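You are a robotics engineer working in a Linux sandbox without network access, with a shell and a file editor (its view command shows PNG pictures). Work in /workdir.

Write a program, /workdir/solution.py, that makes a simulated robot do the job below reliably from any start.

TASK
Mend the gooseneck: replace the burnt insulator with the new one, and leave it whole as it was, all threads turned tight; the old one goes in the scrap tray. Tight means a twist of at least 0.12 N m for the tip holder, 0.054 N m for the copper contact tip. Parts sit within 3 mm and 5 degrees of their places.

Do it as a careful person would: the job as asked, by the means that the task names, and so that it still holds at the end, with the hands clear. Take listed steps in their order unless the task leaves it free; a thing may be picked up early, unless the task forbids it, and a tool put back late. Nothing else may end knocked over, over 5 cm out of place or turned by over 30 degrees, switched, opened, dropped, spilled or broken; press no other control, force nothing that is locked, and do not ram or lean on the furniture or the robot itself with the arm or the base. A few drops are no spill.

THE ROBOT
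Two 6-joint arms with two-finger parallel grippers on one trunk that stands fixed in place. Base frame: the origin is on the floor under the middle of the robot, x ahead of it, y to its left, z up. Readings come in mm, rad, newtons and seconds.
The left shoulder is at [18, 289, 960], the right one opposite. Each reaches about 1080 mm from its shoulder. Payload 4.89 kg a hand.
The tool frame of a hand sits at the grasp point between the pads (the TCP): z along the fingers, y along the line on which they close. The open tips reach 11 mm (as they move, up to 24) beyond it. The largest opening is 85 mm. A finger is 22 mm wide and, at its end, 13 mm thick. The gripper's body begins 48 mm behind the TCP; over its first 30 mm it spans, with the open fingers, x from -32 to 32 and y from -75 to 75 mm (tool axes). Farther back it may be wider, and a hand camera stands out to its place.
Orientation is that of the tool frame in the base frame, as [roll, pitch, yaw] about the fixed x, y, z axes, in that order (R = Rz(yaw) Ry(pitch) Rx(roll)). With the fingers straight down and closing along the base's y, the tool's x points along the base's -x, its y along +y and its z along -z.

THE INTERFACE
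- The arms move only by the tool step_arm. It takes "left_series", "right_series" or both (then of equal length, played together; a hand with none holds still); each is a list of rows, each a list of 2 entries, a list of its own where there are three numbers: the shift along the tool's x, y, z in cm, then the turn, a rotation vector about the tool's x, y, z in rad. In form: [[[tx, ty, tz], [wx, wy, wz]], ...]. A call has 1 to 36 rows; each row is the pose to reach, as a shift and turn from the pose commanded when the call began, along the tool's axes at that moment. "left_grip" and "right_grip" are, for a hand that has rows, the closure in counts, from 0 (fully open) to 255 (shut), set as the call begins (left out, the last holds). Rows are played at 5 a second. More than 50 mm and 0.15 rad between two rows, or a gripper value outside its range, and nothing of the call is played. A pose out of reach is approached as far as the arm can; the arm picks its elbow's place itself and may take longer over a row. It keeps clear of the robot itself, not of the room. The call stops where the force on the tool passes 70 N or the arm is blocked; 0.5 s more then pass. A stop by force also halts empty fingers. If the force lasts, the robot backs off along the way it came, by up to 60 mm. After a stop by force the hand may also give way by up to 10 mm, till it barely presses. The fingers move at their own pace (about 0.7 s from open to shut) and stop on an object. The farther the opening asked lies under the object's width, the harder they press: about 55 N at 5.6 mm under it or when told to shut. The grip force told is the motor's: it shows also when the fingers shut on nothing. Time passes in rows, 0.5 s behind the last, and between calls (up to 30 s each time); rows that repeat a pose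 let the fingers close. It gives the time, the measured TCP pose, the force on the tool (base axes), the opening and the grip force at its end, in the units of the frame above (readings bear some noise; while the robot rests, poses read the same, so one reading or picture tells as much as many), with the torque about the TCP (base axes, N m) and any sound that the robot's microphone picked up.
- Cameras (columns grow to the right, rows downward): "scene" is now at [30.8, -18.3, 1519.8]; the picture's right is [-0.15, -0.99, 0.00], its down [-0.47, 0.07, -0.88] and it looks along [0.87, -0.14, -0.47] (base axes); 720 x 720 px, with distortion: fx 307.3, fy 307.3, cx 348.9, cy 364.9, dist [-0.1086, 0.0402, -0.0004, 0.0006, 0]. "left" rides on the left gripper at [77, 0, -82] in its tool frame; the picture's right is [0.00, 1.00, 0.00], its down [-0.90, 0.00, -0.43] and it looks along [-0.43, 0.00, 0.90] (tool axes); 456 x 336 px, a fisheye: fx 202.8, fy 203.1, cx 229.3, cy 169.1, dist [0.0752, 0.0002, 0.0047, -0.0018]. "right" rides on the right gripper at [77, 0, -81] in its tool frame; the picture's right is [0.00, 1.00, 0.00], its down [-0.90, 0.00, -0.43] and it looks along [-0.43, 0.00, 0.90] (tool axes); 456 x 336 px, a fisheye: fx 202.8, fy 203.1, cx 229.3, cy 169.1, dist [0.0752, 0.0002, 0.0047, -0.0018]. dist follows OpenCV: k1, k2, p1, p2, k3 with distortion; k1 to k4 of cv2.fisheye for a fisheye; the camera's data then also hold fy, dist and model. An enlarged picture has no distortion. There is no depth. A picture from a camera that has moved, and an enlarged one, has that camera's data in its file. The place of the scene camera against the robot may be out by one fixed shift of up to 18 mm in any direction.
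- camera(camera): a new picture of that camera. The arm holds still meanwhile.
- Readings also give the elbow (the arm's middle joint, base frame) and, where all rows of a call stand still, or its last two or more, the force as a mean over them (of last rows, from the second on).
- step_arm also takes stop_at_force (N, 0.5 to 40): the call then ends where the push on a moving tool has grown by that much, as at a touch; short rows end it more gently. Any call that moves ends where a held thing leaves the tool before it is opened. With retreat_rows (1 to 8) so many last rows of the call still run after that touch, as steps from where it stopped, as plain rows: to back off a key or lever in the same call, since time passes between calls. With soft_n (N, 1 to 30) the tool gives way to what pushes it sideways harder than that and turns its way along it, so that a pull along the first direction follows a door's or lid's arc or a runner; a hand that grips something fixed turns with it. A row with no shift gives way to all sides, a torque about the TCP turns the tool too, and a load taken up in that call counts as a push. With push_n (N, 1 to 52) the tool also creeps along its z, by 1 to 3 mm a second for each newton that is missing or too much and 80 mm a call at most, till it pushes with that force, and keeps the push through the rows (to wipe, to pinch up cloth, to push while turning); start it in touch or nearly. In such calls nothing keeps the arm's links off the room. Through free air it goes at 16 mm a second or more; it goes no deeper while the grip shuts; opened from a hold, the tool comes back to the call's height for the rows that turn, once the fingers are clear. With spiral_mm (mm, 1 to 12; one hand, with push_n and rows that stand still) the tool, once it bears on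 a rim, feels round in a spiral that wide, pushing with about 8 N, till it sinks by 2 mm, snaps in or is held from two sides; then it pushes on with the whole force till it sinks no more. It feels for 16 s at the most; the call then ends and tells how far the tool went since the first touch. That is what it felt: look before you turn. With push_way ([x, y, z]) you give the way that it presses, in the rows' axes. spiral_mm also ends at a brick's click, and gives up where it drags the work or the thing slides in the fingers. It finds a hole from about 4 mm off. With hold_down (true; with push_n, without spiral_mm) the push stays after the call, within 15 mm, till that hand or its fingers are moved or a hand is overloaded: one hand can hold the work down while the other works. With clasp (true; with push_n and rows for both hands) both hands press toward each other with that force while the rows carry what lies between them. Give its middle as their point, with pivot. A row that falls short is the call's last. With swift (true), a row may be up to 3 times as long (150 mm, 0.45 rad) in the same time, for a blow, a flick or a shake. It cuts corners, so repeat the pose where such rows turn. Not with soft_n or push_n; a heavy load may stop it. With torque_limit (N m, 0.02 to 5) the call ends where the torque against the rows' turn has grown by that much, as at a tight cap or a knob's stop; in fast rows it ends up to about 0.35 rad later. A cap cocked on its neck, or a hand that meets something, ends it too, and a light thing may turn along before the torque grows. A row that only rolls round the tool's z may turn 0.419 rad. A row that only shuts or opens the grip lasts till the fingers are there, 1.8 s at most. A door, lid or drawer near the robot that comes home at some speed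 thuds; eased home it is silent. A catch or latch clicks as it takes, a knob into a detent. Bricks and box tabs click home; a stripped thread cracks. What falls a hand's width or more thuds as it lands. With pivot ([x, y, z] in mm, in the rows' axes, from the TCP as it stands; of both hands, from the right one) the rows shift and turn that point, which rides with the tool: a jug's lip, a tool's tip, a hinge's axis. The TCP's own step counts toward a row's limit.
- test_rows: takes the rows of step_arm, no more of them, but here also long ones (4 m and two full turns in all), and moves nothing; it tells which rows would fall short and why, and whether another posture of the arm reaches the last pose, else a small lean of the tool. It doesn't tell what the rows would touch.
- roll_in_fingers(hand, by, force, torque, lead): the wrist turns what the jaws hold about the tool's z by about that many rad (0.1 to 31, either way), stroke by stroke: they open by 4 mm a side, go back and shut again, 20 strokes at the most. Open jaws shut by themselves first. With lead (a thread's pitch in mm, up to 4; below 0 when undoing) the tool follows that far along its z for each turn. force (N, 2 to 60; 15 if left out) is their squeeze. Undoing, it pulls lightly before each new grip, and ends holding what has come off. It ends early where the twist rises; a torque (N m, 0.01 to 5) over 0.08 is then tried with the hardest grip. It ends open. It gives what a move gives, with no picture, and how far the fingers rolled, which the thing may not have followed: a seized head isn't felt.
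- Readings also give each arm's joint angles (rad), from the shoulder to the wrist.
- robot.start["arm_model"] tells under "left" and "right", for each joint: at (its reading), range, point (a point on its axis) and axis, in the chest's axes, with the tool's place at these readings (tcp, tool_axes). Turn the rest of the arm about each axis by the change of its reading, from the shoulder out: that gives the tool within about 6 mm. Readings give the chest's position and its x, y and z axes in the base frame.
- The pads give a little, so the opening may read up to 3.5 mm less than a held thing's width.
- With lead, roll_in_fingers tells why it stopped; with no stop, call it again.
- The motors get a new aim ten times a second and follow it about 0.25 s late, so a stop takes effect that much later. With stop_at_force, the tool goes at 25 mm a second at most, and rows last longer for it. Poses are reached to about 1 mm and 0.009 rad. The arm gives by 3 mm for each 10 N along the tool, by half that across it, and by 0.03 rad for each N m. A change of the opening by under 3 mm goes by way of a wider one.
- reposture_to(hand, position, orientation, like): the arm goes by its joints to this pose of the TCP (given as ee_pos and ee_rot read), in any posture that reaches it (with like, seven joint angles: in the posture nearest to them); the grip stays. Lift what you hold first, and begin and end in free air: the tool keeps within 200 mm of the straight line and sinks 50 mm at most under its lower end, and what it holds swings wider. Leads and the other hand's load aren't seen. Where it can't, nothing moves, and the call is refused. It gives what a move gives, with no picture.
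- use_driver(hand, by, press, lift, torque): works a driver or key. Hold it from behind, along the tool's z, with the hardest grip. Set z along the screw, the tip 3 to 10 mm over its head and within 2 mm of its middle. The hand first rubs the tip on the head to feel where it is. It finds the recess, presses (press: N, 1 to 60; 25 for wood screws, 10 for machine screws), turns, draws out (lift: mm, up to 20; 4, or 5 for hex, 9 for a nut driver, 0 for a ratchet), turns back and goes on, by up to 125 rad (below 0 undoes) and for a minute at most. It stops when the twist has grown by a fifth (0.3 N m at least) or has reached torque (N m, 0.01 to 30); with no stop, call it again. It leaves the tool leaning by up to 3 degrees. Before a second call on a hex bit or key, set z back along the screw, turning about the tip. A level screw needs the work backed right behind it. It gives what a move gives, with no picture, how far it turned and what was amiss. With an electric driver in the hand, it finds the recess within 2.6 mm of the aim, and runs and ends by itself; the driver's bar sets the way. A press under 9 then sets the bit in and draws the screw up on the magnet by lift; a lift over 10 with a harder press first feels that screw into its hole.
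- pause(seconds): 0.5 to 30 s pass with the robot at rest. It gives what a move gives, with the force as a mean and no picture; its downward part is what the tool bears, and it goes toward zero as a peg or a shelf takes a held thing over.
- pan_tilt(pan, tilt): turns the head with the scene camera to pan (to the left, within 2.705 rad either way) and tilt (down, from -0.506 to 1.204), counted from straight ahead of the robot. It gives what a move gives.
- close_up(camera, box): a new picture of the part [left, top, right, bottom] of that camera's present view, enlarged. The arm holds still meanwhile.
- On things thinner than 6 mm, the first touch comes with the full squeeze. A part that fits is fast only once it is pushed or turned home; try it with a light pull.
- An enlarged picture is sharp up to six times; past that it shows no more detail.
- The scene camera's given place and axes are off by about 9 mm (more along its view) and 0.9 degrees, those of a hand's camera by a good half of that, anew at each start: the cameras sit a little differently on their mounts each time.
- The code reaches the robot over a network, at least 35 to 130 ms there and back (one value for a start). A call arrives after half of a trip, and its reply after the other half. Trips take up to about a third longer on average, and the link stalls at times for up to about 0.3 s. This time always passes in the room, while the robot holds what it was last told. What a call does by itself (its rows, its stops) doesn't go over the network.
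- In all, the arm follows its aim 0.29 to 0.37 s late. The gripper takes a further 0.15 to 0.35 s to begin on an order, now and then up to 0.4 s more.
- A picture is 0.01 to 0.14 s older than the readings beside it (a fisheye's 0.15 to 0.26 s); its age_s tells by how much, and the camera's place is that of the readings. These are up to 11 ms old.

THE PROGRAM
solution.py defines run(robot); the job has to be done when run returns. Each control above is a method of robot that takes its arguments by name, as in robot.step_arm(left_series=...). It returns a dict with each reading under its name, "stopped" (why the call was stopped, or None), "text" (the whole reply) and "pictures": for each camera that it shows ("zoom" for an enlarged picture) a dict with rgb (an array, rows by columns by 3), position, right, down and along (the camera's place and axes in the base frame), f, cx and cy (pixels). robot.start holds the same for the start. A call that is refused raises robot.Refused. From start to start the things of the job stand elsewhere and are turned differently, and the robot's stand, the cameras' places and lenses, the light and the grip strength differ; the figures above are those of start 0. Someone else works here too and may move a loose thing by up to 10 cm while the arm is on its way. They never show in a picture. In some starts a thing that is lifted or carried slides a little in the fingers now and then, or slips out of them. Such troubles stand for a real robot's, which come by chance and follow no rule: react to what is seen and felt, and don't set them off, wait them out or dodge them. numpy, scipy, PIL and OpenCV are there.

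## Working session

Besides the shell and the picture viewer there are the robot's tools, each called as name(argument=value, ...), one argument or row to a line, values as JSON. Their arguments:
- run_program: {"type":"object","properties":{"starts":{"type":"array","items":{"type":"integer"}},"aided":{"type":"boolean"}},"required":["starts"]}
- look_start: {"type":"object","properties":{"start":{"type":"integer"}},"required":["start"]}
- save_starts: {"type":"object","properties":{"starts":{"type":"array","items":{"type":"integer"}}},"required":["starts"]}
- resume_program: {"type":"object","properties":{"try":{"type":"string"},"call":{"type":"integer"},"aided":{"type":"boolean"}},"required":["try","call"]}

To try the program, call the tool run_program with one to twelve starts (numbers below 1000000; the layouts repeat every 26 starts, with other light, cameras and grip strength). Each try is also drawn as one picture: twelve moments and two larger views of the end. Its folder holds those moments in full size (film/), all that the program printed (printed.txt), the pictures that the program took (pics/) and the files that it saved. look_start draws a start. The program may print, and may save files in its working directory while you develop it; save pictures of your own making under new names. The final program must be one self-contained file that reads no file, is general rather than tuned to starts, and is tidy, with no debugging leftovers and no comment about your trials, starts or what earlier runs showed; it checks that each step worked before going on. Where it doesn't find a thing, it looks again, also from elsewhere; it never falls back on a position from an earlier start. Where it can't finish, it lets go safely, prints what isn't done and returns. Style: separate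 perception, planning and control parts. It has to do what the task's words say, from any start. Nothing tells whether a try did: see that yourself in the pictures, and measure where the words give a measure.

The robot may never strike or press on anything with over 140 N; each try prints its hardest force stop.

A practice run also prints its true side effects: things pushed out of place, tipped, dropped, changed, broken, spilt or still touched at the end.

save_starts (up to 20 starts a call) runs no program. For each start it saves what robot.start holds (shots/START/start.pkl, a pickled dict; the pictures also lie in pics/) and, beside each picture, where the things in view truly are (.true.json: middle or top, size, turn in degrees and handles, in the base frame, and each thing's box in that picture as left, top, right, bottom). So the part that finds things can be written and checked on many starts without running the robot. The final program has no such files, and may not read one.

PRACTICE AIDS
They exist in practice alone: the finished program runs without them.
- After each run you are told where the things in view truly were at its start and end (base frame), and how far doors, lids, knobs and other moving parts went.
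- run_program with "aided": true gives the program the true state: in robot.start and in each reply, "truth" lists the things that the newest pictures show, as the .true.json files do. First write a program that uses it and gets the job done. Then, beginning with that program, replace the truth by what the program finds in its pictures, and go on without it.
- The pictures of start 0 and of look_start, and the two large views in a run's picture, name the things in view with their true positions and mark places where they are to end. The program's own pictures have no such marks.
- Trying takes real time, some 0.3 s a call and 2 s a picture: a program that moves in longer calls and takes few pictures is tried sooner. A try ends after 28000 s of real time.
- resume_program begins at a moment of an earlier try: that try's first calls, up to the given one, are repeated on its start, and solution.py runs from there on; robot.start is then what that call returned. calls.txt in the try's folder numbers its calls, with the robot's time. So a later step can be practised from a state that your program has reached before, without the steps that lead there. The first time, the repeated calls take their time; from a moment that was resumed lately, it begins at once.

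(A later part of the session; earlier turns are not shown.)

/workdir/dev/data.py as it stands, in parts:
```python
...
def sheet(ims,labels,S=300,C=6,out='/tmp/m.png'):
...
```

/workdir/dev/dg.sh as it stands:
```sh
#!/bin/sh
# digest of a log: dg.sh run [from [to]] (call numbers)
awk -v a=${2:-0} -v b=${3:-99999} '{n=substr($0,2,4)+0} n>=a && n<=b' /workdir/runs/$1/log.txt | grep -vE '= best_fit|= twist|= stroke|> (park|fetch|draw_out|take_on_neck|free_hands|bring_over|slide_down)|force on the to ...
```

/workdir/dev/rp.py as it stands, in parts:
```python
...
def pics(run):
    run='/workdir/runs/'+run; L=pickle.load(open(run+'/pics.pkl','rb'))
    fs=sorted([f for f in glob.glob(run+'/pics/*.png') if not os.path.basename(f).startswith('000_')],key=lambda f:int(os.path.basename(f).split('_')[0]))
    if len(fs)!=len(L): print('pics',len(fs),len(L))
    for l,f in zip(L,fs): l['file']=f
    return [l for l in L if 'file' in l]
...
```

```bash
cd /workdir/dev; W=220 ./dg.sh 032_start404 72 9999 | head -50; echo; W=220 ./dg.sh 032_start401 280 9999 | head -40; echo; W=220 ./dg.sh 032_start410 560 9999 | head -70
```

```text
[ 72 145.9] best_fit 2 42 (P(772.7,-101.2,739.3 y-0.00 t0) 0.754) err=[-0.3 -0.2 -0.7] true=[773.0, -101.0, 747.0] tilt=0
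[ 72 145.9] = weakest_side Turned P(772.7,-101.2,739.3 y-0.00 t0) -> 0.744 
[ 72 145.9] = weakest_side Turned P(772.7,-101.2,739.3 y-0.00 t0) -> 0.786 
[ 72 145.9] = _confirm right new insulator [ 772.9 -100.9 746.4] -> True cpu6
[ 72 145.9] = search P(772.7,-101.2,739.3 y-0.00 t0) err=[-0.3 -0.2 -0.7] true=[773.0, -101.0, 747.0] tilt=0 cpu9
[ 72 145.9] > strip gas nozzle
[ 79 166.0] = take_hold L(gas nozzle P(13.3,0.0,60.6 y-1.39 t160) ) open=26.8 gf=44.5 at P(782.0,-142.1,932.9 y-2.94 t160) 
[ 80 170.7] SOUND heard: pop
[ 82 171.8] = check_hold L(gas nozzle P(13.3,0.0,60.6 y-1.39 t160) ) open=26.8 err=[ 0.6 0.3 -0.8] true=[790.0, -140.0, 1012.0] tilt=0 
[ 82 171.8] > set_down right [726. 112. 739.4] 0.516
[ 83 174.1] INJECT drop gas nozzle P(0.7,2.4,228.0 y-1.56 t0)
[ 84 176.7] TROUBLE it slipped out of the fingers | move S(790.0,-10.0,1059.4 y0.20 l0.35) 20 S(790.0,-10.0,1059.4 y0.20 l0.35) open 31.3 0.0 F [0.3, 0.1, 0.4]
[ 87 181.6] > search gas nozzle
[ 91 186.5] best_fit 1 0 (None 0.) 
[ 94 197.1] best_fit 1 0 (None 0.) 
[ 97 207.4] best_fit 1 0 (None 0.) 
[ 101 219.4] best_fit 1 19 (P(780.1,-131.4,835.4 y-3.14 t180) 0.441) err=[ -10.9 6.6 -144.6] true=[791.0, -138.0, 936.0] tilt=4
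[ 110 240.0] best_fit 2 0 (None 0.) 
[ 110 240.0] = _confirm right gas nozzle [ 780.1 -131.4 791.4] -> False cpu17
[ 114 261.1] best_fit 1 0 (None 0.) 
[ 118 277.8] best_fit 1 0 (None 0.) 
[ 122 293.8] best_fit 1 0 (None 0.) 
[ 126 309.4] best_fit 1 0 (None 0.) 
[ 130 325.1] best_fit 1 0 (None 0.) 
[ 133 336.9] best_fit 1 0 (None 0.) 
[ 137 350.4] best_fit 1 0 (None 0.) 
[ 141 365.4] best_fit 1 0 (None 0.) 
[ 145 380.1] best_fit 1 0 (None 0.) 
[ 149 396.1] best_fit 1 0 (None 0.) 
[ 153 411.8] best_fit 1 0 (None 0.) 
[ 157 426.3] best_fit 1 0 (None 0.) 
[ 161 443.3] best_fit 1 0 (None 0.) 
[ 165 460.4] best_fit 1 0 (None 0.) 
[ 170 480.6] best_fit 1 0 (None 0.) 
[ 175 499.6] best_fit 1 0 (None 0.) 
[ 179 515.0] best_fit 1 0 (None 0.) 
[ 184 535.0] best_fit 1 0 (None 0.) 
[ 188 553.8] best_fit 1 0 (None 0.) 
[ 191 565.9] best_fit 1 0 (None 0.) 
[ 195 582.9] best_fit 1 0 (None 0.) 
[ 199 600.8] best_fit 1 0 (None 0.) 
[ 204 622.4] best_fit 1 0 (None 0.) 
[ 209 641.6] best_fit 1 0 (None 0.) 
[ 213 657.1] best_fit 1 0 (None 0.) 
[ 218 676.3] best_fit 1 1 (P(763.8,-189.4,760.0 y-2.02 t89) 0.253) err=[ -46.4 -91. -175.1] true=[791.0, -138.0, 936.0] tilt=4
[ 224 696.1] best_fit 1 0 (None 0.) 
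[ 229 709.7] best_fit 1 0 (None 0.) 
[ 233 722.9] best_fit 1 0 (None 0.) 
[ 237 739.3] best_fit 1 0 (None 0.) 
[ 241 756.1] best_fit 1 0 (None 0.) 

[ 281 605.5] = check_hold L(burnt insulator P(0.0,0.0,25.6 y-1.45 t180) ) open=27.7 err=[-0.4 0.3 -0.4] true=[840.0, -191.0, 921.0] tilt=0 
[ 281 605.5] > set_down right [727.9 1.2 739.7] 0.392
[ 286 616.3] INJECT drop burnt insulator P(-93.0,77.5,45.2 y-1.53 t0)
[ 287 618.7] TROUBLE it slipped out of the fingers | move S(727.9,1.2,810.3 y0.39 l0.00) 20 S(727.9,1.2,810.3 y0.39 l0.00) open 31.4 0.1 F [-0.3, -0.4, 0.0]
[ 290 623.5] > search burnt insulator
[ 294 628.2] best_fit 1 13 (P(747.7,-98.2,739.7 y0.00 t0) 0.508) err=[-2.3 0.8 -7.3] true=[750.0, -99.0, 754.0] tilt=44
[ 301 641.6] best_fit 2 14 (P(751.7,-104.1,753.8 y2.10 t73) 0.253) err=[-1.6 0.7 1.9] true=[750.0, -99.0, 754.0] tilt=44
[ 301 641.6] = _confirm right burnt insulator [747.7 -98.2 746.7] -> False cpu7
[ 305 653.7] best_fit 1 15 (P(747.7,-97.9,739.7 y0.00 t0) 0.48) err=[-2.3 1.1 -7.3] true=[750.0, -99.0, 754.0] tilt=44
[ 312 666.5] best_fit 2 19 (P(751.8,-104.0,753.7 y2.09 t73) 0.257) err=[-1.5 0.8 1.7] true=[750.0, -99.0, 754.0] tilt=44
[ 312 666.5] = _confirm right burnt insulator [747.7 -97.9 746.7] -> False cpu6
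[ 316 681.6] best_fit 1 5 (P(836.0,223.7,752.3 y1.45 t79) 0.502) err=[ 86.7 329.5 -0.3] true=[750.0, -99.0, 754.0] tilt=44
[ 323 694.3] best_fit 2 0 (None 0.) 
[ 323 694.3] = _confirm left burnt insulator [836.7 230.5 753.7] -> False cpu6
[ 328 711.9] best_fit 1 10 (P(832.7,-13.8,754.5 y-2.30 t97) 0.319) err=[87.3 90.4 -0.3] true=[750.0, -99.0, 754.0] tilt=44
[ 337 730.1] best_fit 2 0 (None 0.) 
[ 337 730.1] = _confirm right burnt insulator [837.3 -8.6 753.7] -> False cpu5
[ 342 743.6] best_fit 1 7 (P(750.6,-105.3,752.9 y2.07 t83) 0.443) err=[-2.7 -0.2 -0.3] true=[750.0, -99.0, 754.0] tilt=44
[ 349 756.5] best_fit 2 20 (P(748.3,-102.0,742.8 y1.63 t18) 0.292) err=[-2.2 -0.8 -4.6] true=[750.0, -99.0, 754.0] tilt=44
[ 349 756.5] = _confirm right burnt insulator [747.3 -99.2 753.7] -> False cpu8
[ 354 775.4] best_fit 1 4 (P(888.6,106.8,752.6 y0.29 t81) 0.42) err=[145.2 207.8 -0.3] true=[750.0, -99.0, 754.0] tilt=44
[ 361 787.8] best_fit 2 3 (P(898.5,122.4,743.7 y-0.74 t22) 0.095) err=[150.6 220. -3.8] true=[750.0, -99.0, 754.0] tilt=44
[ 361 787.8] = _confirm left burnt insulator [895.2 108.8 753.7] -> False cpu8
[ 366 807.4] best_fit 1 12 (P(754.5,-101.1,753.4 y2.77 t87) 0.485) err=[-2.1 0.3 -0.3] true=[750.0, -99.0, 754.0] tilt=44
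[ 373 823.4] best_fit 2 19 (P(748.9,-103.9,751.6 y1.84 t69) 0.272) err=[-2.8 1.4 0.1] true=[750.0, -99.0, 754.0] tilt=44
[ 373 823.4] = _confirm right burnt insulator [747.9 -98.7 753.7] -> False cpu8
[ 378 839.0] best_fit 1 1 (P(829.2,-123.8,752.1 y1.82 t77) 0.595) err=[ 77.6 -18.2 -0.3] true=[750.0, -99.0, 754.0] tilt=44
[ 388 859.6] best_fit 2 0 (None 0.) 
[ 388 859.6] = _confirm right burnt insulator [ 827.6 -117.2 753.7] -> False cpu6
[ 392 869.4] best_fit 1 12 (P(754.3,-101.2,753.2 y2.80 t86) 0.449) err=[-2.3 0.2 -0.3] true=[750.0, -99.0, 754.0] tilt=44
[ 399 884.0] best_fit 2 16 (P(752.8,-108.8,754.8 y-1.24 t94) 0.242) err=[ 0.5 -3.2 0.2] true=[750.0, -99.0, 754.0] tilt=44
[ 399 884.0] = _confirm right burnt insulator [747.7 -98.8 753.7] -> False cpu4
[ 404 898.3] best_fit 1 0 (None 0.) 
[ 409 910.4] best_fit 1 10 (P(744.0,-101.3,753.2 y0.17 t86) 0.4) err=[ 0.9 -1.1 -0.3] true=[750.0, -99.0, 754.0] tilt=44
[ 416 922.6] best_fit 2 26 (P(747.7,-97.9,740.9 y-0.00 t0) 0.306) err=[-2.3 1.1 -6.1] true=[750.0, -99.0, 754.0] tilt=44
[ 416 922.6] = _confirm right burnt insulator [ 750.9 -100.1 753.7] -> False cpu4
[ 420 935.9] best_fit 1 3 (P(885.6,223.3,753.9 y-2.44 t92) 0.395) err=[141. 326.8 -0.3] true=[750.0, -99.0, 754.0] tilt=44
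[ 427 947.7] best_fit 2 1 (P(906.1,215.6,752.8 y-2.57 t72) 0.044) err=[150.6 310.9 0.9] true=[750.0, -99.0, 754.0] tilt=44
[ 427 947.7] = _confirm left burnt insulator [891. 227.8 753.7] -> False cpu5
[ 432 962.9] best_fit 1 0 (None 0.) 

[ 563 1015.3] = see_on_neck tip holder -> True (P(789.1,-190.3,895.3 y-0.91 t2) 0.75) err=[-0.2 0.5 -0.2] true=[790.0, -190.0, 912.0] tilt=0 
[ 563 1015.3] > fit gas diffuser
[ 563 1015.3] > pick_up right gas diffuser
[ 568 1024.4] = see right gas diffuser 10 -> P(749.8,-80.7,739.9 y-1.42 t0) fit=0.85 err=[-0.2 0.4 -0.1] true=[750.0, -81.0, 747.0] tilt=0 
[ 574 1031.2] = see right gas diffuser 4 -> P(749.8,-80.6,739.9 y-1.42 t0) fit=0.89 err=[-0.2 0.4 -0.1] true=[750.0, -81.0, 747.0] tilt=0 
[ 575 1033.5] = take_hold L(gas diffuser P(0.0,-0.0,25.6 y-1.44 t180) ) open=19.3 gf=29.7 at P(750.2,-80.5,765.7 y-2.85 t180) 
[ 578 1036.7] = check_hold L(gas diffuser P(0.0,-0.0,25.6 y-1.44 t180) ) open=19.3 err=[-0.3 -0.1 0.4] true=[749.0, -80.0, 792.0] tilt=0 
[ 582 1042.7] = check_hold L(gas diffuser P(0.0,-0.0,25.6 y-1.44 t180) ) open=19.3 err=[-0.5 -0.5 0.5] true=[765.0, -134.0, 959.0] tilt=0 
[ 585 1046.7] = check_hold L(gas diffuser P(0.0,-0.0,25.6 y-1.44 t180) ) open=19.3 err=[ 0.5 -0.3 0.1] true=[790.0, -189.0, 945.0] tilt=0 
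[ 589 1065.2] = slide_down -> True over=0.5 xy=[-0.3 -0.2] 
[ 593 1069.2] = see_on_neck gas diffuser -> True (P(789.1,-189.4,906.1 y-1.57 t0) 0.666) err=[-0.2 0.5 -0.2] true=[790.0, -190.0, 913.0] tilt=0 
[ 593 1069.2] > fit contact tip
[ 593 1069.2] > pick_up right contact tip
[ 598 1080.8] = see right contact tip 10 -> P(673.1,-277.3,744.9 y0.54 t91) fit=0.66 err=[-0.5 0.8 -1.3] true=[681.0, -295.0, 746.0] tilt=94 
[ 602 1086.3] = see right contact tip 4 -> P(673.4,-277.2,744.9 y0.48 t90) fit=0.59 err=[-0.2 0.9 -1.2] true=[681.0, -295.0, 746.0] tilt=94 
[ 603 1088.0] = take_hold L(contact tip P(4.0,-0.0,39.6 y3.05 t146) sq=False) open=11.3 gf=49.6 at P(687.6,-309.2,763.0 y1.99 t124) 
[ 606 1091.2] = check_hold L(contact tip P(8.4,-0.0,36.8 y3.07 t159) sq=False) open=11.3 err=[ 0. -1.7 6.9] true=[680.0, -292.0, 792.0] tilt=90 
[ 606 1091.2] > stand_in_block right
[ 609 1096.3] = find_fixture right Slab -> P(809.2,-419.5,739.8 y1.57 t0) 
[ 612 1100.5] = check_hold L(contact tip P(8.4,-0.0,36.8 y3.07 t159) sq=False) open=11.3 err=[-6.3 1.4 3.1] true=[815.0, -399.0, 800.0] tilt=13 
[ 615 1103.8] = check_hold L(contact tip P(8.4,-0.0,36.8 y3.07 t159) sq=False) open=11.3 err=[-6.1 1.2 3.2] true=[816.0, -399.0, 777.0] tilt=13 
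[ 624 1153.2] = check_hold L(contact tip P(8.4,-0.0,36.8 y3.07 t159) sq=False) open=11.3 err=[-6.4 0.4 2.8] true=[816.0, -397.0, 776.0] tilt=13 
[ 624 1153.2] = slide_down -> False over=15.6 xy=[ 19.9 -207.1] 
[ 624 1153.2] > set_down right [749.8 -81.5 739.8] 0.281
[ 629 1163.9] = check_hold L(contact tip P(8.4,-0.0,36.8 y3.07 t159) sq=False) open=11.3 err=[-6.1 -2. 3. ] true=[757.0, -80.0, 801.0] tilt=13 
[ 632 1169.4] = touch_down S(744.7,-82.9,777.2 y0.28 l0.37) 18.798 -> True dz=3.9 
[ 636 1173.9] TROUBLE it is not where it was | see right contact tip 6 S(745.5,-83.5,826.1 y0.28 l0.37) open 25.6 0.1 F [0.3, -0.4, 0.6]
[ 639 1178.0] > search contact tip
[ 644 1184.8] best_fit 1 20 (P(778.3,-74.0,776.8 y2.23 t180) 0.474) err=[ 3.3 -3. 12.3] true=[775.0, -71.0, 746.0] tilt=90
[ 652 1199.7] best_fit 2 65 (P(756.4,-71.3,746.9 y-2.10 t92) 0.37) err=[-0.2 0.2 0.2] true=[775.0, -71.0, 746.0] tilt=90
[ 652 1199.7] = _confirm right contact tip [778.3 -74. 758.3] -> False cpu13
[ 656 1217.3] best_fit 1 19 (P(757.3,-70.8,750.0 y1.75 t101) 0.424) err=[0.5 0.7 0.6] true=[775.0, -71.0, 746.0] tilt=90
[ 664 1232.9] best_fit 2 63 (P(756.2,-69.9,745.8 y0.34 t89) 0.386) err=[-0.3 0.7 0.1] true=[775.0, -71.0, 746.0] tilt=90
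[ 664 1232.9] = _confirm right contact tip [775.5 -70.3 746.6] -> False cpu12
[ 668 1249.7] best_fit 1 23 (P(792.5,-72.6,747.4 y-0.26 t92) 0.343) err=[-0.9 -0.3 0.6] true=[775.0, -71.0, 746.0] tilt=90
[ 676 1265.0] best_fit 2 66 (P(756.0,-70.2,746.1 y-0.95 t90) 0.379) err=[-0.5 0.5 0.2] true=[775.0, -71.0, 746.0] tilt=90
[ 676 1265.0] = _confirm right contact tip [774.1 -71.3 746.6] -> False cpu12
[ 681 1284.1] best_fit 1 0 (None 0.) 
[ 684 1291.4] best_fit 1 34 (P(806.9,-201.3,755.4 y-1.97 t92) 0.436) err=[ 17.1 -119.2 8.6] true=[775.0, -71.0, 746.0] tilt=90
[ 693 1310.7] best_fit 2 0 (None 0.) 
[ 693 1310.7] = _confirm right contact tip [ 792.1 -190.2 754.6] -> False cpu16
[ 697 1333.3] best_fit 1 2 (P(761.1,75.3,746.2 y-2.14 t89) 0.347) err=[-24. 130.8 0.6] true=[775.0, -71.0, 746.0] tilt=90
[ 704 1349.3] best_fit 2 3 (P(730.8,76.8,747.9 y0.30 t19) 0.138) err=[-38. 147.7 19.4] true=[775.0, -71.0, 746.0] tilt=90
[ 704 1349.3] = _confirm left contact tip [751. 59.8 746.6] -> False cpu14
[ 709 1374.2] best_fit 1 25 (P(755.8,-69.2,746.7 y1.55 t90) 0.452) err=[-0.7 1.3 0.6] true=[775.0, -71.0, 746.0] tilt=90
[ 717 1393.0] best_fit 2 64 (P(756.7,-70.4,746.6 y-2.78 t93) 0.395) err=[ 0.2 0.7 -0.3] true=[775.0, -71.0, 746.0] tilt=90
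[ 717 1393.0] = _confirm right contact tip [774.3 -69.7 746.6] -> False cpu13
[ 723 1417.8] best_fit 1 0 (None 0.) 
[ 728 1433.5] best_fit 1 0 (None 0.) 
[ 732 1443.7] best_fit 1 0 (None 0.) 
[ 735 1451.2] best_fit 1 0 (None 0.) 
[ 739 1463.5] best_fit 1 19 (P(769.3,-70.1,739.8 y0.31 t0) 0.457) err=[-5.7 0.9 12.3] true=[775.0, -71.0, 746.0] tilt=90
[ 747 1482.9] best_fit 2 65 (P(758.3,-67.9,745.9 y1.82 t97) 0.333) err=[ 1.7 2.5 -2.4] true=[775.0, -71.0, 746.0] tilt=90
[ 747 1482.9] = _confirm right contact tip [769.3 -70.1 758.3] -> False cpu18
[ 752 1509.7] best_fit 1 11 (P(758.0,-70.4,746.3 y1.50 t89) 0.442) err=[ 1.4 -0.3 0.6] true=[775.0, -71.0, 746.0] tilt=90
[ 760 1527.4] best_fit 2 68 (P(756.3,-70.0,745.9 y-0.19 t88) 0.386) err=[-0.2 0.5 0.5] true=[775.0, -71.0, 746.0] tilt=90
[ 760 1527.4] = _confirm right contact tip [776.4 -71.3 746.6] -> False cpu18
[ 765 1556.9] best_fit 1 0 (None 0.) 
[ 770 1573.4] best_fit 1 26 (P(799.5,1.4,739.8 y0.78 t0) 0.438) err=[24.5 72.4 12.3] true=[775.0, -71.0, 746.0] tilt=90
[ 777 1590.5] best_fit 2 40 (P(794.6,9.4,735.5 y-0.88 t22) 0.282) err=[23.2 74.6 6.6] true=[775.0, -71.0, 746.0] tilt=90
[ 777 1590.5] = _confirm right contact tip [799.5 1.4 758.3] -> False cpu6
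[ 781 1601.8] best_fit 1 0 (None 0.) 
[ 785 1612.8] best_fit 1 0 (None 0.) 
[ 789 1622.1] best_fit 1 0 (None 0.) 
[ 793 1634.2] best_fit 1 0 (None 0.) 
[ 796 1641.0] best_fit 1 0 (None 0.) 
[ 800 1654.0] best_fit 1 24 (P(757.5,-70.7,749.4 y1.73 t99) 0.46) err=[ 0.8 -0.3 0.6] true=[775.0, -71.0, 746.0] tilt=90
[ 808 1670.5] best_fit 2 63 (P(756.5,-70.5,746.4 y-2.54 t91) 0.38) err=[-0. 0.5 0.2] true=[775.0, -71.0, 746.0] tilt=90
[ 808 1670.5] = _confirm right contact tip [775.8 -71.3 746.6] -> False cpu13
[ 813 1693.0] best_fit 1 0 (None 0.) 
```

```bash
cd /workdir/dev; grep -n 'see_on_neck' ../runs/032_start404/log.txt | cut -c1-220 | head; sed -n 28,36p ../runs/032_start404/log.txt | cut -c1-200; cat > /tmp/a.py <<'E'
import sys; sys.path.insert(0,'/workdir/dev')
from rp import *
ims=[];lab=[]
for run,ns in (('032_start404',range(87,111)),('032_start401',range(295,302)),('032_start410',range(645,653))):
    L=pics(run)
    for l in L:
        if l['n'] in ns: ims.append(l['file']); lab.append(f"{run[-3:]} {l['n']} {l['tag'][:30]}")
sheet(ims,lab,S=330,C=5)
E
python /tmp/a.py
```

```text
[  84  176.7]    TROUBLE it slipped out of the fingers | move S(790.0,-10.0,1059.4 y0.20 l0.35) 20 S(790.0,-10.0,1059.4 y0.20 l0.35) open 31.3 0.0 F [0.3, 0.1, 0.4]
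[  84  176.7] > free_hands 
[  87  181.6] > search gas nozzle
[  91  186.5]    best_fit 1 0 (None 0.) 
[  94  197.1]    best_fit 1 0 (None 0.) 
[  97  207.4]    best_fit 1 0 (None 0.) 
[ 101  219.4]    best_fit 1 19 (P(780.1,-131.4,835.4 y-3.14 t180) 0.441) err=[ -10.9    6.6 -144.6] true=[791.0, -138.0, 936.0] tilt=4 age=0
[ 110  240.0]    best_fit 2 0 (None 0.) 
[ 110  240.0]  = _confirm right gas nozzle [ 780.1 -131.4  791.4] -> False  cpu17
```

View /tmp/m.png

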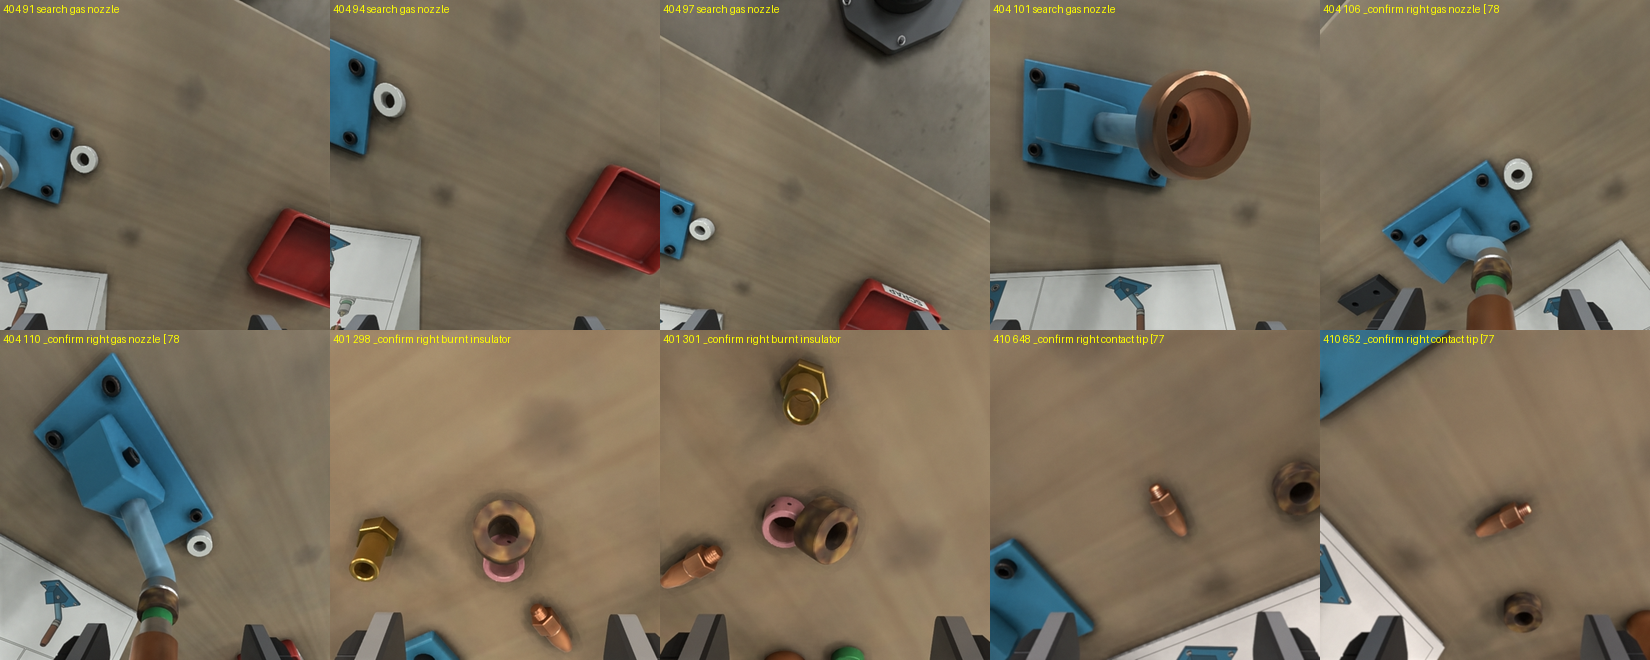

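```bash
cd /workdir/dev; W=200 ./dg.sh 032_start405 255 470 | grep -v 'best_fit\|weakest' | head -90
```

```text
[ 257 496.7] = take_hold L(green ring P(0.0,0.0,25.6 y-1.32 t180) ) open=19.0 gf=34.2 at P(790.4,-89.8,897.2 y-2.88 t180) 
[ 260 500.2] = check_hold L(green ring P(0.0,0.0,25.6 y-1.32 t180) ) open=19.0 err=[ 0.4 0.3 -0.4] true=[790.0, -90.0, 919.0] tilt=0 
[ 260 500.2] > set_down right [690.1 42.1 739.6] 0.461
[ 262 504.1] INJECT drop green ring P(-10.2,14.3,183.8 y-1.55 t0)
[ 263 506.8] SOUND heard: thud
[ 263 506.8] TROUBLE it slipped out of the fingers | move S(690.1,42.1,900.2 y0.46 l0.00) 20 S(690.1,42.1,900.2 y0.46 l0.00) open 23.2 0.1 F [0.3, 0.1, -0.1]
[ 266 511.1] > search green ring
[ 278 527.2] = _confirm right green ring [741.4 139.8 749.6] -> True cpu5
[ 278 527.2] = search P(745.2,142.9,739.6 y-0.00 t0) err=[ 0.2 -0.1 -0.4] true=[745.0, 143.0, 744.0] tilt=0 cpu8
[ 278 527.2] > strip green ring
[ 278 527.2] > strip burnt insulator
[ 283 545.1] = take_hold L(burnt insulator P(0.0,0.0,25.6 y-1.32 t180) ) open=26.7 gf=25.6 at P(790.3,-89.7,882.7 y-2.89 t180) 
[ 286 549.3] = check_hold L(burnt insulator P(0.0,0.0,25.6 y-1.32 t180) ) open=26.7 err=[ 0.3 0.1 -1.2] true=[790.0, -90.0, 922.0] tilt=0 
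[ 286 549.3] > set_down right [690.1 42.1 739.6] 0.461
[ 291 558.3] = check_hold L(burnt insulator P(0.0,0.0,25.6 y-1.32 t180) ) open=26.7 err=[ 0.7 0. -1. ] true=[690.0, 41.0, 794.0] tilt=0 
[ 294 564.1] = touch_down S(690.1,42.1,765.2 y0.46 l0.00) 5.4 -> True dz=-0.3 
[ 298 568.5] = see right burnt insulator 6 -> P(689.0,41.1,739.7 y-1.37 t0) fit=0.79 err=[ 0. 0.1 -0.3] true=[689.0, 41.0, 747.0] tilt=0 
[ 298 568.5] > fit new insulator
[ 298 568.5] > pick_up right new insulator
[ 302 574.1] = see right new insulator 10 -> P(638.5,-198.7,739.6 y-0.00 t0) fit=0.86 err=[-0.5 0.3 -0.4] true=[639.0, -199.0, 747.0] tilt=0 
[ 308 581.0] = see right new insulator 4 -> P(638.7,-198.8,739.6 y-0.00 t0) fit=0.90 err=[-0.3 0.2 -0.4] true=[639.0, -199.0, 747.0] tilt=0 
[ 309 583.2] = take_hold L(new insulator P(-0.0,-0.0,25.6 y-2.99 t180) ) open=27.1 gf=34.2 at P(638.1,-198.6,765.8 y-2.98 t180) 
[ 312 586.3] = check_hold L(new insulator P(-0.0,-0.0,25.6 y-2.99 t180) ) open=27.1 err=[-0.3 -0.5 0.4] true=[640.0, -198.0, 791.0] tilt=0 
[ 316 594.8] = check_hold L(new insulator P(-0.0,-0.0,25.6 y-2.99 t180) ) open=27.1 err=[-0.2 -0.5 -0.2] true=[766.0, -33.0, 935.0] tilt=0 
[ 319 598.6] = check_hold L(new insulator P(-0.0,-0.0,25.6 y-2.99 t180) ) open=27.1 err=[-0.2 -0.5 -0.2] true=[792.0, -88.0, 922.0] tilt=0 
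[ 323 610.0] = slide_down -> True over=0.6 xy=[-1. -0.8] 
[ 327 614.4] = see_on_neck new insulator -> True (P(790.1,-90.0,857.2 y-1.57 t0) 0.582) err=[ 0.1 1.1 -0.4] true=[790.0, -91.0, 865.0] tilt=0 
[ 327 614.4] > fit green ring
[ 327 614.4] > move_aside gas nozzle
[ 327 614.4] > pick_up right gas nozzle
[ 333 626.2] = see right gas nozzle 10 -> P(728.1,162.6,739.8 y-1.23 t0) fit=0.71 err=[ 0.8 0.6 -0.2] true=[727.0, 162.0, 784.0] tilt=0 
[ 337 632.3] = see right gas nozzle 4 -> P(727.1,162.2,739.7 y-1.21 t0) fit=0.62 err=[-0.1 0.3 -0.3] true=[727.0, 162.0, 784.0] tilt=0 
[ 339 634.9] = take_hold L(gas nozzle P(13.1,-0.1,60.7 y-1.36 t160) ) open=26.2 gf=43.9 at P(720.0,157.7,800.8 y-2.58 t160) 
[ 342 638.6] = check_hold L(gas nozzle P(13.1,-0.1,60.7 y-1.36 t160) ) open=26.2 err=[-0.6 -0.3 -1.1] true=[728.0, 162.0, 851.0] tilt=0 
[ 342 638.6] > set_down right [930.1 66.1 739.6] 0.375
[ 345 645.8] = check_hold L(gas nozzle P(13.1,-0.1,60.7 y-1.36 t160) ) open=26.2 err=[-0.2 -0.5 -0.3] true=[930.0, 66.0, 828.0] tilt=0 
[ 348 652.1] = touch_down S(922.5,63.1,801.2 y0.37 l0.35) 42.815 -> True dz=-0.4 
[ 352 656.9] = see right gas nozzle 6 -> P(931.2,65.1,739.7 y-1.41 t0) fit=0.74 err=[ 0.1 0.4 -0.3] true=[931.0, 65.0, 784.0] tilt=0 
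[ 352 656.9] > pick_up right green ring
[ 356 662.9] = see right green ring 10 -> P(745.0,142.8,739.6 y-0.00 t0) fit=0.85 err=[-0. -0.2 -0.4] true=[745.0, 143.0, 744.0] tilt=0 
[ 362 669.7] = see right green ring 4 -> P(745.4,143.0,739.6 y-0.00 t0) fit=0.87 err=[ 0.4 0. -0.4] true=[745.0, 143.0, 744.0] tilt=0 
[ 365 673.8] = take_hold L(green ring P(-0.0,-0.0,25.6 y-2.61 t180) ) open=19.0 gf=34.2 at P(745.0,143.4,765.5 y-2.61 t180) 
[ 368 677.0] = check_hold L(green ring P(-0.0,-0.0,25.6 y-2.61 t180) ) open=18.8 err=[-0.2 -0.2 -1.9] true=[745.0, 145.0, 790.0] tilt=0 
[ 372 684.0] = check_hold L(green ring P(-0.0,-0.0,25.6 y-2.61 t180) ) open=18.8 err=[ 0.8 -0.3 -2. ] true=[764.0, -33.0, 934.0] tilt=0 
[ 375 687.7] = check_hold L(green ring P(-0.0,-0.0,25.6 y-2.61 t180) ) open=18.8 err=[ 0.8 -0.2 -1.3] true=[789.0, -89.0, 919.0] tilt=0 
[ 382 702.1] = slide_down -> True over=-0.9 xy=[ 0.5 -0.1] 
[ 386 706.4] = see_on_neck green ring -> True (P(790.1,-89.9,872.7 y-1.57 t0) 0.634) err=[ 0.1 0.1 -0.4] true=[790.0, -90.0, 876.0] tilt=0 
[ 386 706.4] > fit steel sleeve
[ 386 706.4] > pick_up right steel sleeve
[ 392 716.9] = see right steel sleeve 10 -> P(702.6,-17.9,739.7 y-1.45 t0) fit=0.83 err=[ 0.6 0.1 -0.3] true=[702.0, -18.0, 748.0] tilt=0 
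[ 396 722.0] = see right steel sleeve 4 -> P(702.0,-17.8,739.7 y-1.45 t0) fit=0.86 err=[ 0. 0.2 -0.3] true=[702.0, -18.0, 748.0] tilt=0 
[ 398 725.2] = take_hold L(steel sleeve P(0.0,-0.0,25.6 y-1.31 t180) ) open=19.2 gf=33.8 at P(701.6,-17.8,764.6 y-2.76 t180) 
[ 401 728.3] = check_hold L(steel sleeve P(0.0,-0.0,25.6 y-1.31 t180) ) open=19.2 err=[-0.1 -0.3 -0.7] true=[703.0, -17.0, 793.0] tilt=0 
[ 405 734.2] = check_hold L(steel sleeve P(0.0,-0.0,25.6 y-1.31 t180) ) open=19.2 err=[-0.4 0.4 -1.2] true=[766.0, -35.0, 936.0] tilt=0 
[ 408 737.8] = check_hold L(steel sleeve P(0.0,-0.0,25.6 y-1.31 t180) ) open=19.2 err=[-0.3 0.4 -0.7] true=[790.0, -90.0, 922.0] tilt=0 
[ 415 750.5] = slide_down -> True over=-0.5 xy=[-0.3 -0.8] 
[ 419 754.7] = see_on_neck steel sleeve -> True (P(790.1,-90.0,878.9 y-1.57 t0) 0.782) err=[ 0.1 1.1 -0.4] true=[790.0, -91.0, 888.0] tilt=0 
[ 419 754.7] > fit tip holder
[ 419 754.7] > pick_up right tip holder
[ 423 763.7] = see right tip holder 10 -> P(791.0,-20.5,739.1 y-0.01 t0) fit=0.79 err=[-0. 0.5 -0.9] true=[791.0, -21.0, 756.0] tilt=0 
[ 429 771.0] = see right tip holder 4 -> P(790.9,-21.4,739.1 y0.01 t0) fit=0.80 err=[-0.1 -0.4 -0.9] true=[791.0, -21.0, 756.0] tilt=0 
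[ 430 773.2] = take_hold L(tip holder P(0.2,-0.0,26.7 y1.66 t176) ) open=19.7 gf=43.6 at P(790.7,-19.3,765.5 y1.65 t176) 
[ 433 776.4] = check_hold L(tip holder P(0.2,-0.0,26.7 y1.66 t176) ) open=19.7 err=[ 0.3 0.2 -1.3] true=[790.0, -22.0, 801.0] tilt=0 
[ 433 776.4] > set_down right [810.1 30.1 739.6] 0.387
[ 437 784.4] = check_hold L(tip holder P(0.2,-0.0,26.7 y1.66 t176) ) open=19.7 err=[ 0.3 -0.3 -1.4] true=[810.0, 31.0, 802.0] tilt=0 
[ 440 790.1] = touch_down S(808.5,29.5,766.3 y0.39 l0.07) 6.507 -> True dz=-0.7 
[ 444 794.5] = see right tip holder 6 -> P(810.8,29.5,739.7 y1.88 t0) fit=0.77 err=[-0.2 -0.4 -0.3] true=[811.0, 30.0, 756.0] tilt=0 
[ 444 794.5] > pick_up right tip holder
[ 448 799.1] = see right tip holder 10 -> P(810.9,30.0,739.7 y1.89 t0) fit=0.73 err=[-0.1 0. -0.3] true=[811.0, 30.0, 756.0] tilt=0 
[ 455 807.0] = see right tip holder 4 -> P(810.8,29.8,739.6 y1.88 t0) fit=0.80 err=[-0.1 -0.2 -0.4] true=[811.0, 30.0, 756.0] tilt=0 
[ 456 808.8] = take_hold L(tip holder P(0.0,-0.0,25.6 y1.64 t180) ) open=19.7 gf=43.9 at P(810.9,29.7,765.0 y-2.76 t180) 
[ 459 811.9] = check_hold L(tip holder P(0.0,-0.0,25.6 y1.64 t180) ) open=19.7 err=[-0.1 -0.1 -0.6] true=[811.0, 30.0, 800.0] tilt=0 
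[ 463 820.9] = check_hold L(tip holder P(0.0,-0.0,25.6 y1.64 t180) ) open=19.7 err=[-0.4 -0.6 -0.8] true=[765.0, -36.0, 944.0] tilt=0 
[ 466 824.7] = check_hold L(tip holder P(0.0,-0.0,25.6 y1.64 t180) ) open=19.7 err=[ 0.1 0.3 -0.3] true=[789.0, -90.0, 929.0] tilt=0 
[ 470 832.2] = slide_down -> True over=0.4 xy=[-0.5 -0.3] 
[ 470 832.2] > screw_home tip holder
```

```bash
cd /workdir/dev; W=200 ./dg.sh 032_start406 640 9999 | grep -v 'best_fit\|weakest\|_confirm' | head -100
```

```text
[ 648 1197.2] = check_hold L(contact tip P(3.2,0.4,38.9 y2.21 t162) sq=False) open=11.4 err=[-3.5 -0.4 2. ] true=[815.0, -287.0, 777.0] tilt=6 
[ 648 1197.2] = slide_down -> False over=15.8 xy=[ 21.3 -246.7] 
[ 648 1197.2] > set_down right [738.2 67.9 739.8] 0.462
[ 653 1208.7] = check_hold L(contact tip P(3.2,0.4,38.9 y2.21 t162) sq=False) open=11.4 err=[-2.5 -1.5 1.9] true=[742.0, 70.0, 801.0] tilt=6 
[ 656 1214.7] = touch_down S(730.1,63.9,777.9 y0.46 l0.31) 19.07 -> True dz=1.9 
[ 660 1219.0] = see right contact tip 6 -> P(740.3,69.3,739.9 y1.55 t1) fit=0.73 err=[ 0.5 -0. 0.4] true=[740.0, 69.0, 758.0] tilt=0 
[ 660 1219.0] > pick_up right contact tip
[ 664 1224.0] = see right contact tip 10 -> P(740.4,69.4,739.9 y1.54 t1) fit=0.72 err=[0.6 0.1 0.4] true=[740.0, 69.0, 758.0] tilt=0 
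[ 668 1229.2] = see right contact tip 4 -> P(740.4,69.4,739.9 y1.54 t1) fit=0.73 err=[0.7 0.1 0.4] true=[740.0, 69.0, 758.0] tilt=0 
[ 669 1231.1] = take_hold L(contact tip P(0.0,0.2,33.0 y2.06 t179) ) open=14.6 gf=39.4 at P(740.5,68.9,773.0 y-2.68 t180) 
[ 672 1234.2] = check_hold L(contact tip P(0.0,0.2,33.0 y2.06 t179) ) open=14.6 err=[ 0.7 0.4 -0.6] true=[740.0, 68.0, 804.0] tilt=0 
[ 675 1240.8] = check_hold L(contact tip P(0.0,0.2,33.0 y2.06 t179) ) open=14.6 err=[-1. -0.2 -0.1] true=[766.0, 14.0, 970.0] tilt=0 
[ 678 1244.6] = check_hold L(contact tip P(0.0,0.2,33.0 y2.06 t179) ) open=14.6 err=[-0.6 0. 0.2] true=[791.0, -41.0, 956.0] tilt=0 
[ 683 1259.8] = slide_down -> True over=0.5 xy=[-0.8 -0.4] 
[ 683 1259.8] > screw_home contact tip
[ 690 1276.2] = take_hold L(contact tip P(0.0,0.0,33.0 y1.07 t180) ) open=14.6 gf=39.7 at P(790.0,-40.4,957.3 y-0.49 t179) 
[ 694 1289.0] = take_hold L(contact tip P(0.0,0.0,33.0 y1.08 t180) ) open=14.5 gf=39.5 at P(790.1,-40.5,956.5 y-0.49 t180) 
[ 698 1301.9] = take_hold L(contact tip P(0.0,0.0,33.0 y1.08 t180) ) open=14.4 gf=39.9 at P(790.4,-40.6,955.8 y-0.49 t180) 
[ 702 1314.6] = take_hold L(contact tip P(0.0,0.0,33.0 y1.08 t180) ) open=14.4 gf=39.0 at P(790.0,-40.7,954.7 y-0.49 t180) 
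[ 703 1320.1] stop: (right hand): the torque grew by the amount asked; the commanded pose is now the measured one at [790.0, -40.4, 953.9] F [-0.7, 1.0, 1.1]
[ 703 1320.1] > tighten contact tip
[ 708 1325.3] = tighten -> False open=14.4 
[ 709 1326.2] stop: (right hand): the torque grew by the amount asked; the commanded pose is now the measured one at [790.0, -40.5, 953.9] F [0.2, 1.0, 0.2]
[ 709 1326.2] > tighten contact tip
[ 714 1331.4] = tighten -> False open=14.0 
[ 715 1333.2] stop: (right hand): the torque grew by the amount asked; the commanded pose is now the measured one at [790.0, -40.3, 953.8] F [0.4, 0.4, -0.3]
[ 715 1333.2] > tighten contact tip
[ 738 1357.1] = tighten -> True open=12.2 
[ 742 1360.8] = see_on_neck contact tip -> True (P(790.2,-40.1,920.7 y-1.40 t0) 0.718) err=[ 0.2 -0.1 -0.7] true=[790.0, -40.0, 940.0] tilt=0 
[ 742 1360.8] > fit gas nozzle
[ 742 1360.8] > pick_up right gas nozzle
[ 749 1378.9] = see right gas nozzle 10 -> P(803.0,113.0,753.2 y2.46 t91) fit=0.84 err=[ 0.2 0.5 -0.5] true=[837.0, 85.0, 753.0] tilt=90 
[ 753 1385.3] = see right gas nozzle 4 -> P(802.9,112.8,754.2 y2.46 t92) fit=0.72 err=[ 0.2 0.3 -0.5] true=[837.0, 85.0, 753.0] tilt=90 
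[ 754 1387.7] = take_hold L(gas nozzle P(-27.4,0.0,-2.7 y-3.14 t53) sq=False) open=27.2 gf=39.1 at P(821.8,97.5,767.3 y-0.68 t144) 
[ 757 1391.4] = check_hold L(gas nozzle P(-27.4,0.0,-2.7 y-3.14 t53) sq=False) open=27.2 err=[ 0.7 -0.8 -0.6] true=[837.0, 86.0, 820.0] tilt=90 
[ 757 1391.4] > set_down right [702.2 103.9 739.8] 1.831
[ 758 1399.6] INJECT drop gas nozzle P(-67.8,178.3,63.8 y-0.36 t90)
[ 759 1401.0] TROUBLE it slipped out of the fingers | move S(696.9,123.7,812.6 y1.83 l-0.65) 20 S(696.9,123.7,812.6 y1.83 l-0.65) open 30.8 0.0 F [-0.4, 0.5, -0.1]
[ 762 1405.5] > search gas nozzle
[ 774 1434.5] = search P(714.6,145.0,752.5 y-1.21 t90) err=[ 1.1 0.2 -0.2] true=[730.0, 104.0, 753.0] tilt=90 cpu38
[ 774 1434.5] > fit gas nozzle
[ 775 1466.9] > pick_up right gas nozzle
[ 779 1480.2] = see right gas nozzle 10 -> P(714.0,144.4,752.4 y-1.19 t89) fit=0.74 err=[ 0.7 -0.3 -0.2] true=[730.0, 104.0, 753.0] tilt=90 
[ 783 1486.6] = see right gas nozzle 4 -> P(714.1,144.7,752.6 y-1.19 t89) fit=0.85 err=[ 0.9 -0. -0. ] true=[730.0, 104.0, 753.0] tilt=90 
[ 784 1488.3] = take_hold L(gas nozzle P(-37.3,0.0,32.9 y0.00 t111) sq=False) open=27.2 gf=39.4 at P(731.5,102.0,771.2 y-1.18 t160) 
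[ 787 1492.0] = check_hold L(gas nozzle P(-37.3,0.0,32.9 y0.00 t111) sq=False) open=27.2 err=[0.4 0. 0. ] true=[731.0, 104.0, 820.0] tilt=90 
[ 787 1492.0] > set_down right [822.2 199.9 739.8] 3.164
[ 788 1493.8] INJECT drop gas nozzle P(-70.7,191.2,70.6 y-1.01 t78)
[ 789 1497.4] TROUBLE it slipped out of the fingers | move S(804.9,199.5,833.9 y3.16 l-1.12) 20 S(804.9,199.5,833.9 y3.16 l-1.12) open 31.1 0.0 F [-0.5, 0.2, 0.6]
[ 792 1502.7] > search gas nozzle
[ 805 1535.4] = search P(715.0,176.0,752.9 y2.24 t90) err=[ 1.1 0.4 -0.4] true=[741.0, 141.0, 753.0] tilt=90 cpu31
[ 805 1535.4] > fit gas nozzle
[ 806 1559.7] > pick_up right gas nozzle
[ 811 1573.5] = see right gas nozzle 10 -> P(714.9,175.7,752.2 y-0.91 t89) fit=0.69 err=[ 1. 0. -0.4] true=[741.0, 141.0, 753.0] tilt=90 
[ 815 1579.6] = see right gas nozzle 4 -> P(714.3,176.0,752.5 y-0.91 t90) fit=0.74 err=[ 0.4 0.4 -0.2] true=[741.0, 141.0, 753.0] tilt=90 
[ 817 1582.3] = take_hold L(gas nozzle P(-37.3,0.0,32.9 y0.00 t111) sq=False) open=27.3 gf=39.6 at P(742.9,139.5,770.1 y-0.91 t160) 
[ 820 1586.0] = check_hold L(gas nozzle P(-37.3,0.0,32.9 y0.00 t111) sq=False) open=27.3 err=[-0.7 -0.1 -0.7] true=[743.0, 142.0, 821.0] tilt=90 
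[ 820 1586.0] > set_down right [822.2 199.9 739.8] 3.164
[ 821 1589.9] TROUBLE it slipped out of the fingers | move S(804.9,199.5,833.9 y3.16 l-1.12) 20 S(804.9,199.5,833.9 y3.16 l-1.12) open 0.1 32.1 F [0.7, -0.2, 0.4]
[ 824 1595.4] > search gas nozzle
[ 837 1626.1] = search P(795.9,190.5,753.1 y3.02 t91) err=[ 0.7 -0.1 -0.3] true=[839.0, 186.0, 753.0] tilt=90 cpu30
[ 837 1626.1] > fit gas nozzle
[ 838 1651.8] > pick_up right gas nozzle
[ 843 1660.9] = see right gas nozzle 10 -> P(795.8,190.4,751.6 y-0.08 t89) fit=0.76 err=[ 0.6 0.2 -0.4] true=[839.0, 186.0, 753.0] tilt=90 
[ 847 1667.1] = see right gas nozzle 4 -> P(795.2,190.1,752.1 y-0.07 t89) fit=0.65 err=[-0. -0.1 -0.5] true=[839.0, 186.0, 753.0] tilt=90 
[ 849 1670.1] = take_hold L(gas nozzle P(-33.0,0.0,4.9 y-3.14 t67) sq=False) open=27.1 gf=39.3 at P(823.0,187.5,769.7 y-0.10 t156) 
[ 852 1673.8] = check_hold L(gas nozzle P(-33.0,0.0,4.9 y-3.14 t67) sq=False) open=27.1 err=[ 0.1 0.3 -0.4] true=[839.0, 185.0, 820.0] tilt=90 
[ 852 1673.8] > set_down right [774.2 115.9 739.8] -0.816
[ 859 1693.5] = check_hold L(gas nozzle P(-33.0,0.0,4.9 y-3.14 t67) sq=False) open=27.1 err=[-0.3 0.1 0.1] true=[775.0, 116.0, 798.0] tilt=92 
[ 862 1699.1] = touch_down S(784.8,104.6,770.6 y-0.82 l-0.40) 12.501 -> True dz=0.2 
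[ 866 1703.6] = see right gas nozzle 6 -> P(805.0,83.6,752.5 y2.32 t89) fit=0.73 err=[-0.1 -0.3 0.3] true=[775.0, 116.0, 753.0] tilt=90 
[ 866 1703.6] > pick_up right gas nozzle
[ 870 1708.5] = see right gas nozzle 10 -> P(804.8,84.1,752.8 y2.32 t89) fit=0.70 err=[-0.4 0. 0.3] true=[775.0, 116.0, 753.0] tilt=90 
[ 874 1714.7] = see right gas nozzle 4 -> P(804.9,84.2,753.0 y2.31 t90) fit=0.82 err=[-0.3 0.2 0.3] true=[775.0, 116.0, 753.0] tilt=90 
[ 876 1717.3] = take_hold L(gas nozzle P(-37.3,-0.0,32.9 y0.00 t111) sq=False) open=27.2 gf=39.8 at P(773.3,118.3,770.9 y2.33 t160) 
[ 879 1721.0] = check_hold L(gas nozzle P(-37.3,-0.0,32.9 y0.00 t111) sq=False) open=27.2 err=[ 0.1 -0. 0. ] true=[775.0, 116.0, 820.0] tilt=90 
[ 879 1721.0] > set_down right [822.2 199.9 739.8] 3.164
[ 880 1726.1] stop: (right hand): the held thing left the tool; the commanded pose is now the measured one at [700.9, 14.1, 834.2] F [-1.1, 0.1, 0.5]
[ 880 1726.1] TROUBLE it slipped out of the fingers | move S(700.0,14.6,833.9 y-0.81 l0.35) 20 S(700.9,14.1,834.2 y-0.82 l0.35) open 0.1 32.4 F [-1.1, 0.1, 0.5]
[ 883 1730.8] > search gas nozzle
[ 894 1753.0] = search P(719.1,-65.9,751.7 y1.79 t89) err=[ 0.2 -0. -0.8] true=[709.0, -23.0, 753.0] tilt=90 cpu35
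[ 894 1753.0] > fit gas nozzle
[ 894 1753.0] > pick_up right gas nozzle
[ 898 1787.8] = see right gas nozzle 10 -> P(718.8,-66.2,752.3 y-1.31 t90) fit=0.78 err=[ 0.2 -0.2 -0.8] true=[709.0, -23.0, 753.0] tilt=90 
[ 902 1794.0] = see right gas nozzle 4 -> P(718.7,-66.6,752.8 y-1.33 t90) fit=0.71 err=[ 0.2 -0.7 -0.6] true=[709.0, -23.0, 753.0] tilt=90 
[ 903 1795.8] = take_hold L(gas nozzle P(-36.8,-0.0,35.1 y0.00 t114) sq=False) open=27.1 gf=39.4 at P(708.2,-19.5,769.1 y1.79 t156) 
[ 906 1799.5] = check_hold L(gas nozzle P(-36.8,-0.0,35.1 y0.00 t114) sq=False) open=27.1 err=[-0.2 -0.6 -0.9] true=[709.0, -23.0, 820.0] tilt=90 
[ 906 1799.5] > set_down right [822.2 199.9 739.8] 3.164
[ 907 1806.4] stop: (right hand): the held thing left the tool; the commanded pose is now the measured one at [684.3, 72.7, 839.2] F [0.8, 0.0, -0.1]
[ 907 1806.4] TROUBLE it slipped out of the fingers | move S(680.2,89.9,839.8 y-1.35 l0.42) 20 S(684.3,72.7,839.2 y-1.35 l0.42) open 0.0 29.5 F [0.8, 0.0, -0.1]
[ 910 1811.1] > search gas nozzle
[ 921 1834.7] = search P(715.8,-54.7,752.6 y-1.33 t91) err=[ 0.7 0.1 -1. ] true=[705.0, -12.0, 753.0] tilt=90 cpu35
[ 921 1834.7] > fit gas nozzle
[ 921 1834.7] > pick_up right gas nozzle
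[ 925 1867.3] = see right gas nozzle 10 -> P(715.9,-55.1,752.0 y-1.30 t90) fit=0.78 err=[ 0.5 -0.4 -1.1] true=[705.0, -12.0, 753.0] tilt=90 
[ 930 1874.4] = see right gas nozzle 4 -> P(716.0,-56.0,752.7 y-1.32 t91) fit=0.71 err=[ 0.8 -1.2 -0.9] true=[705.0, -12.0, 753.0] tilt=90 
[ 932 1877.1] = take_hold L(gas nozzle P(-36.8,0.0,35.1 y0.00 t114) sq=False) open=27.2 gf=40.1 at P(705.1,-9.4,769.6 y1.81 t156) 
[ 935 1880.8] = check_hold L(gas nozzle P(-36.8,0.0,35.1 y0.00 t114) sq=False) open=27.2 err=[ 0.7 -0.7 -0.2] true=[705.0, -12.0, 820.0] tilt=90 
[ 935 1880.8] > set_down right [822.2 199.9 739.8] 3.164
[ 937 1891.3] TROUBLE it slipped out of the fingers | move S(680.2,89.9,839.8 y3.16 l-1.12) 20 S(680.2,89.9,839.8 y3.16 l-1.12) open 0.1 31.8 F [0.8, -0.6, 0.9]
```

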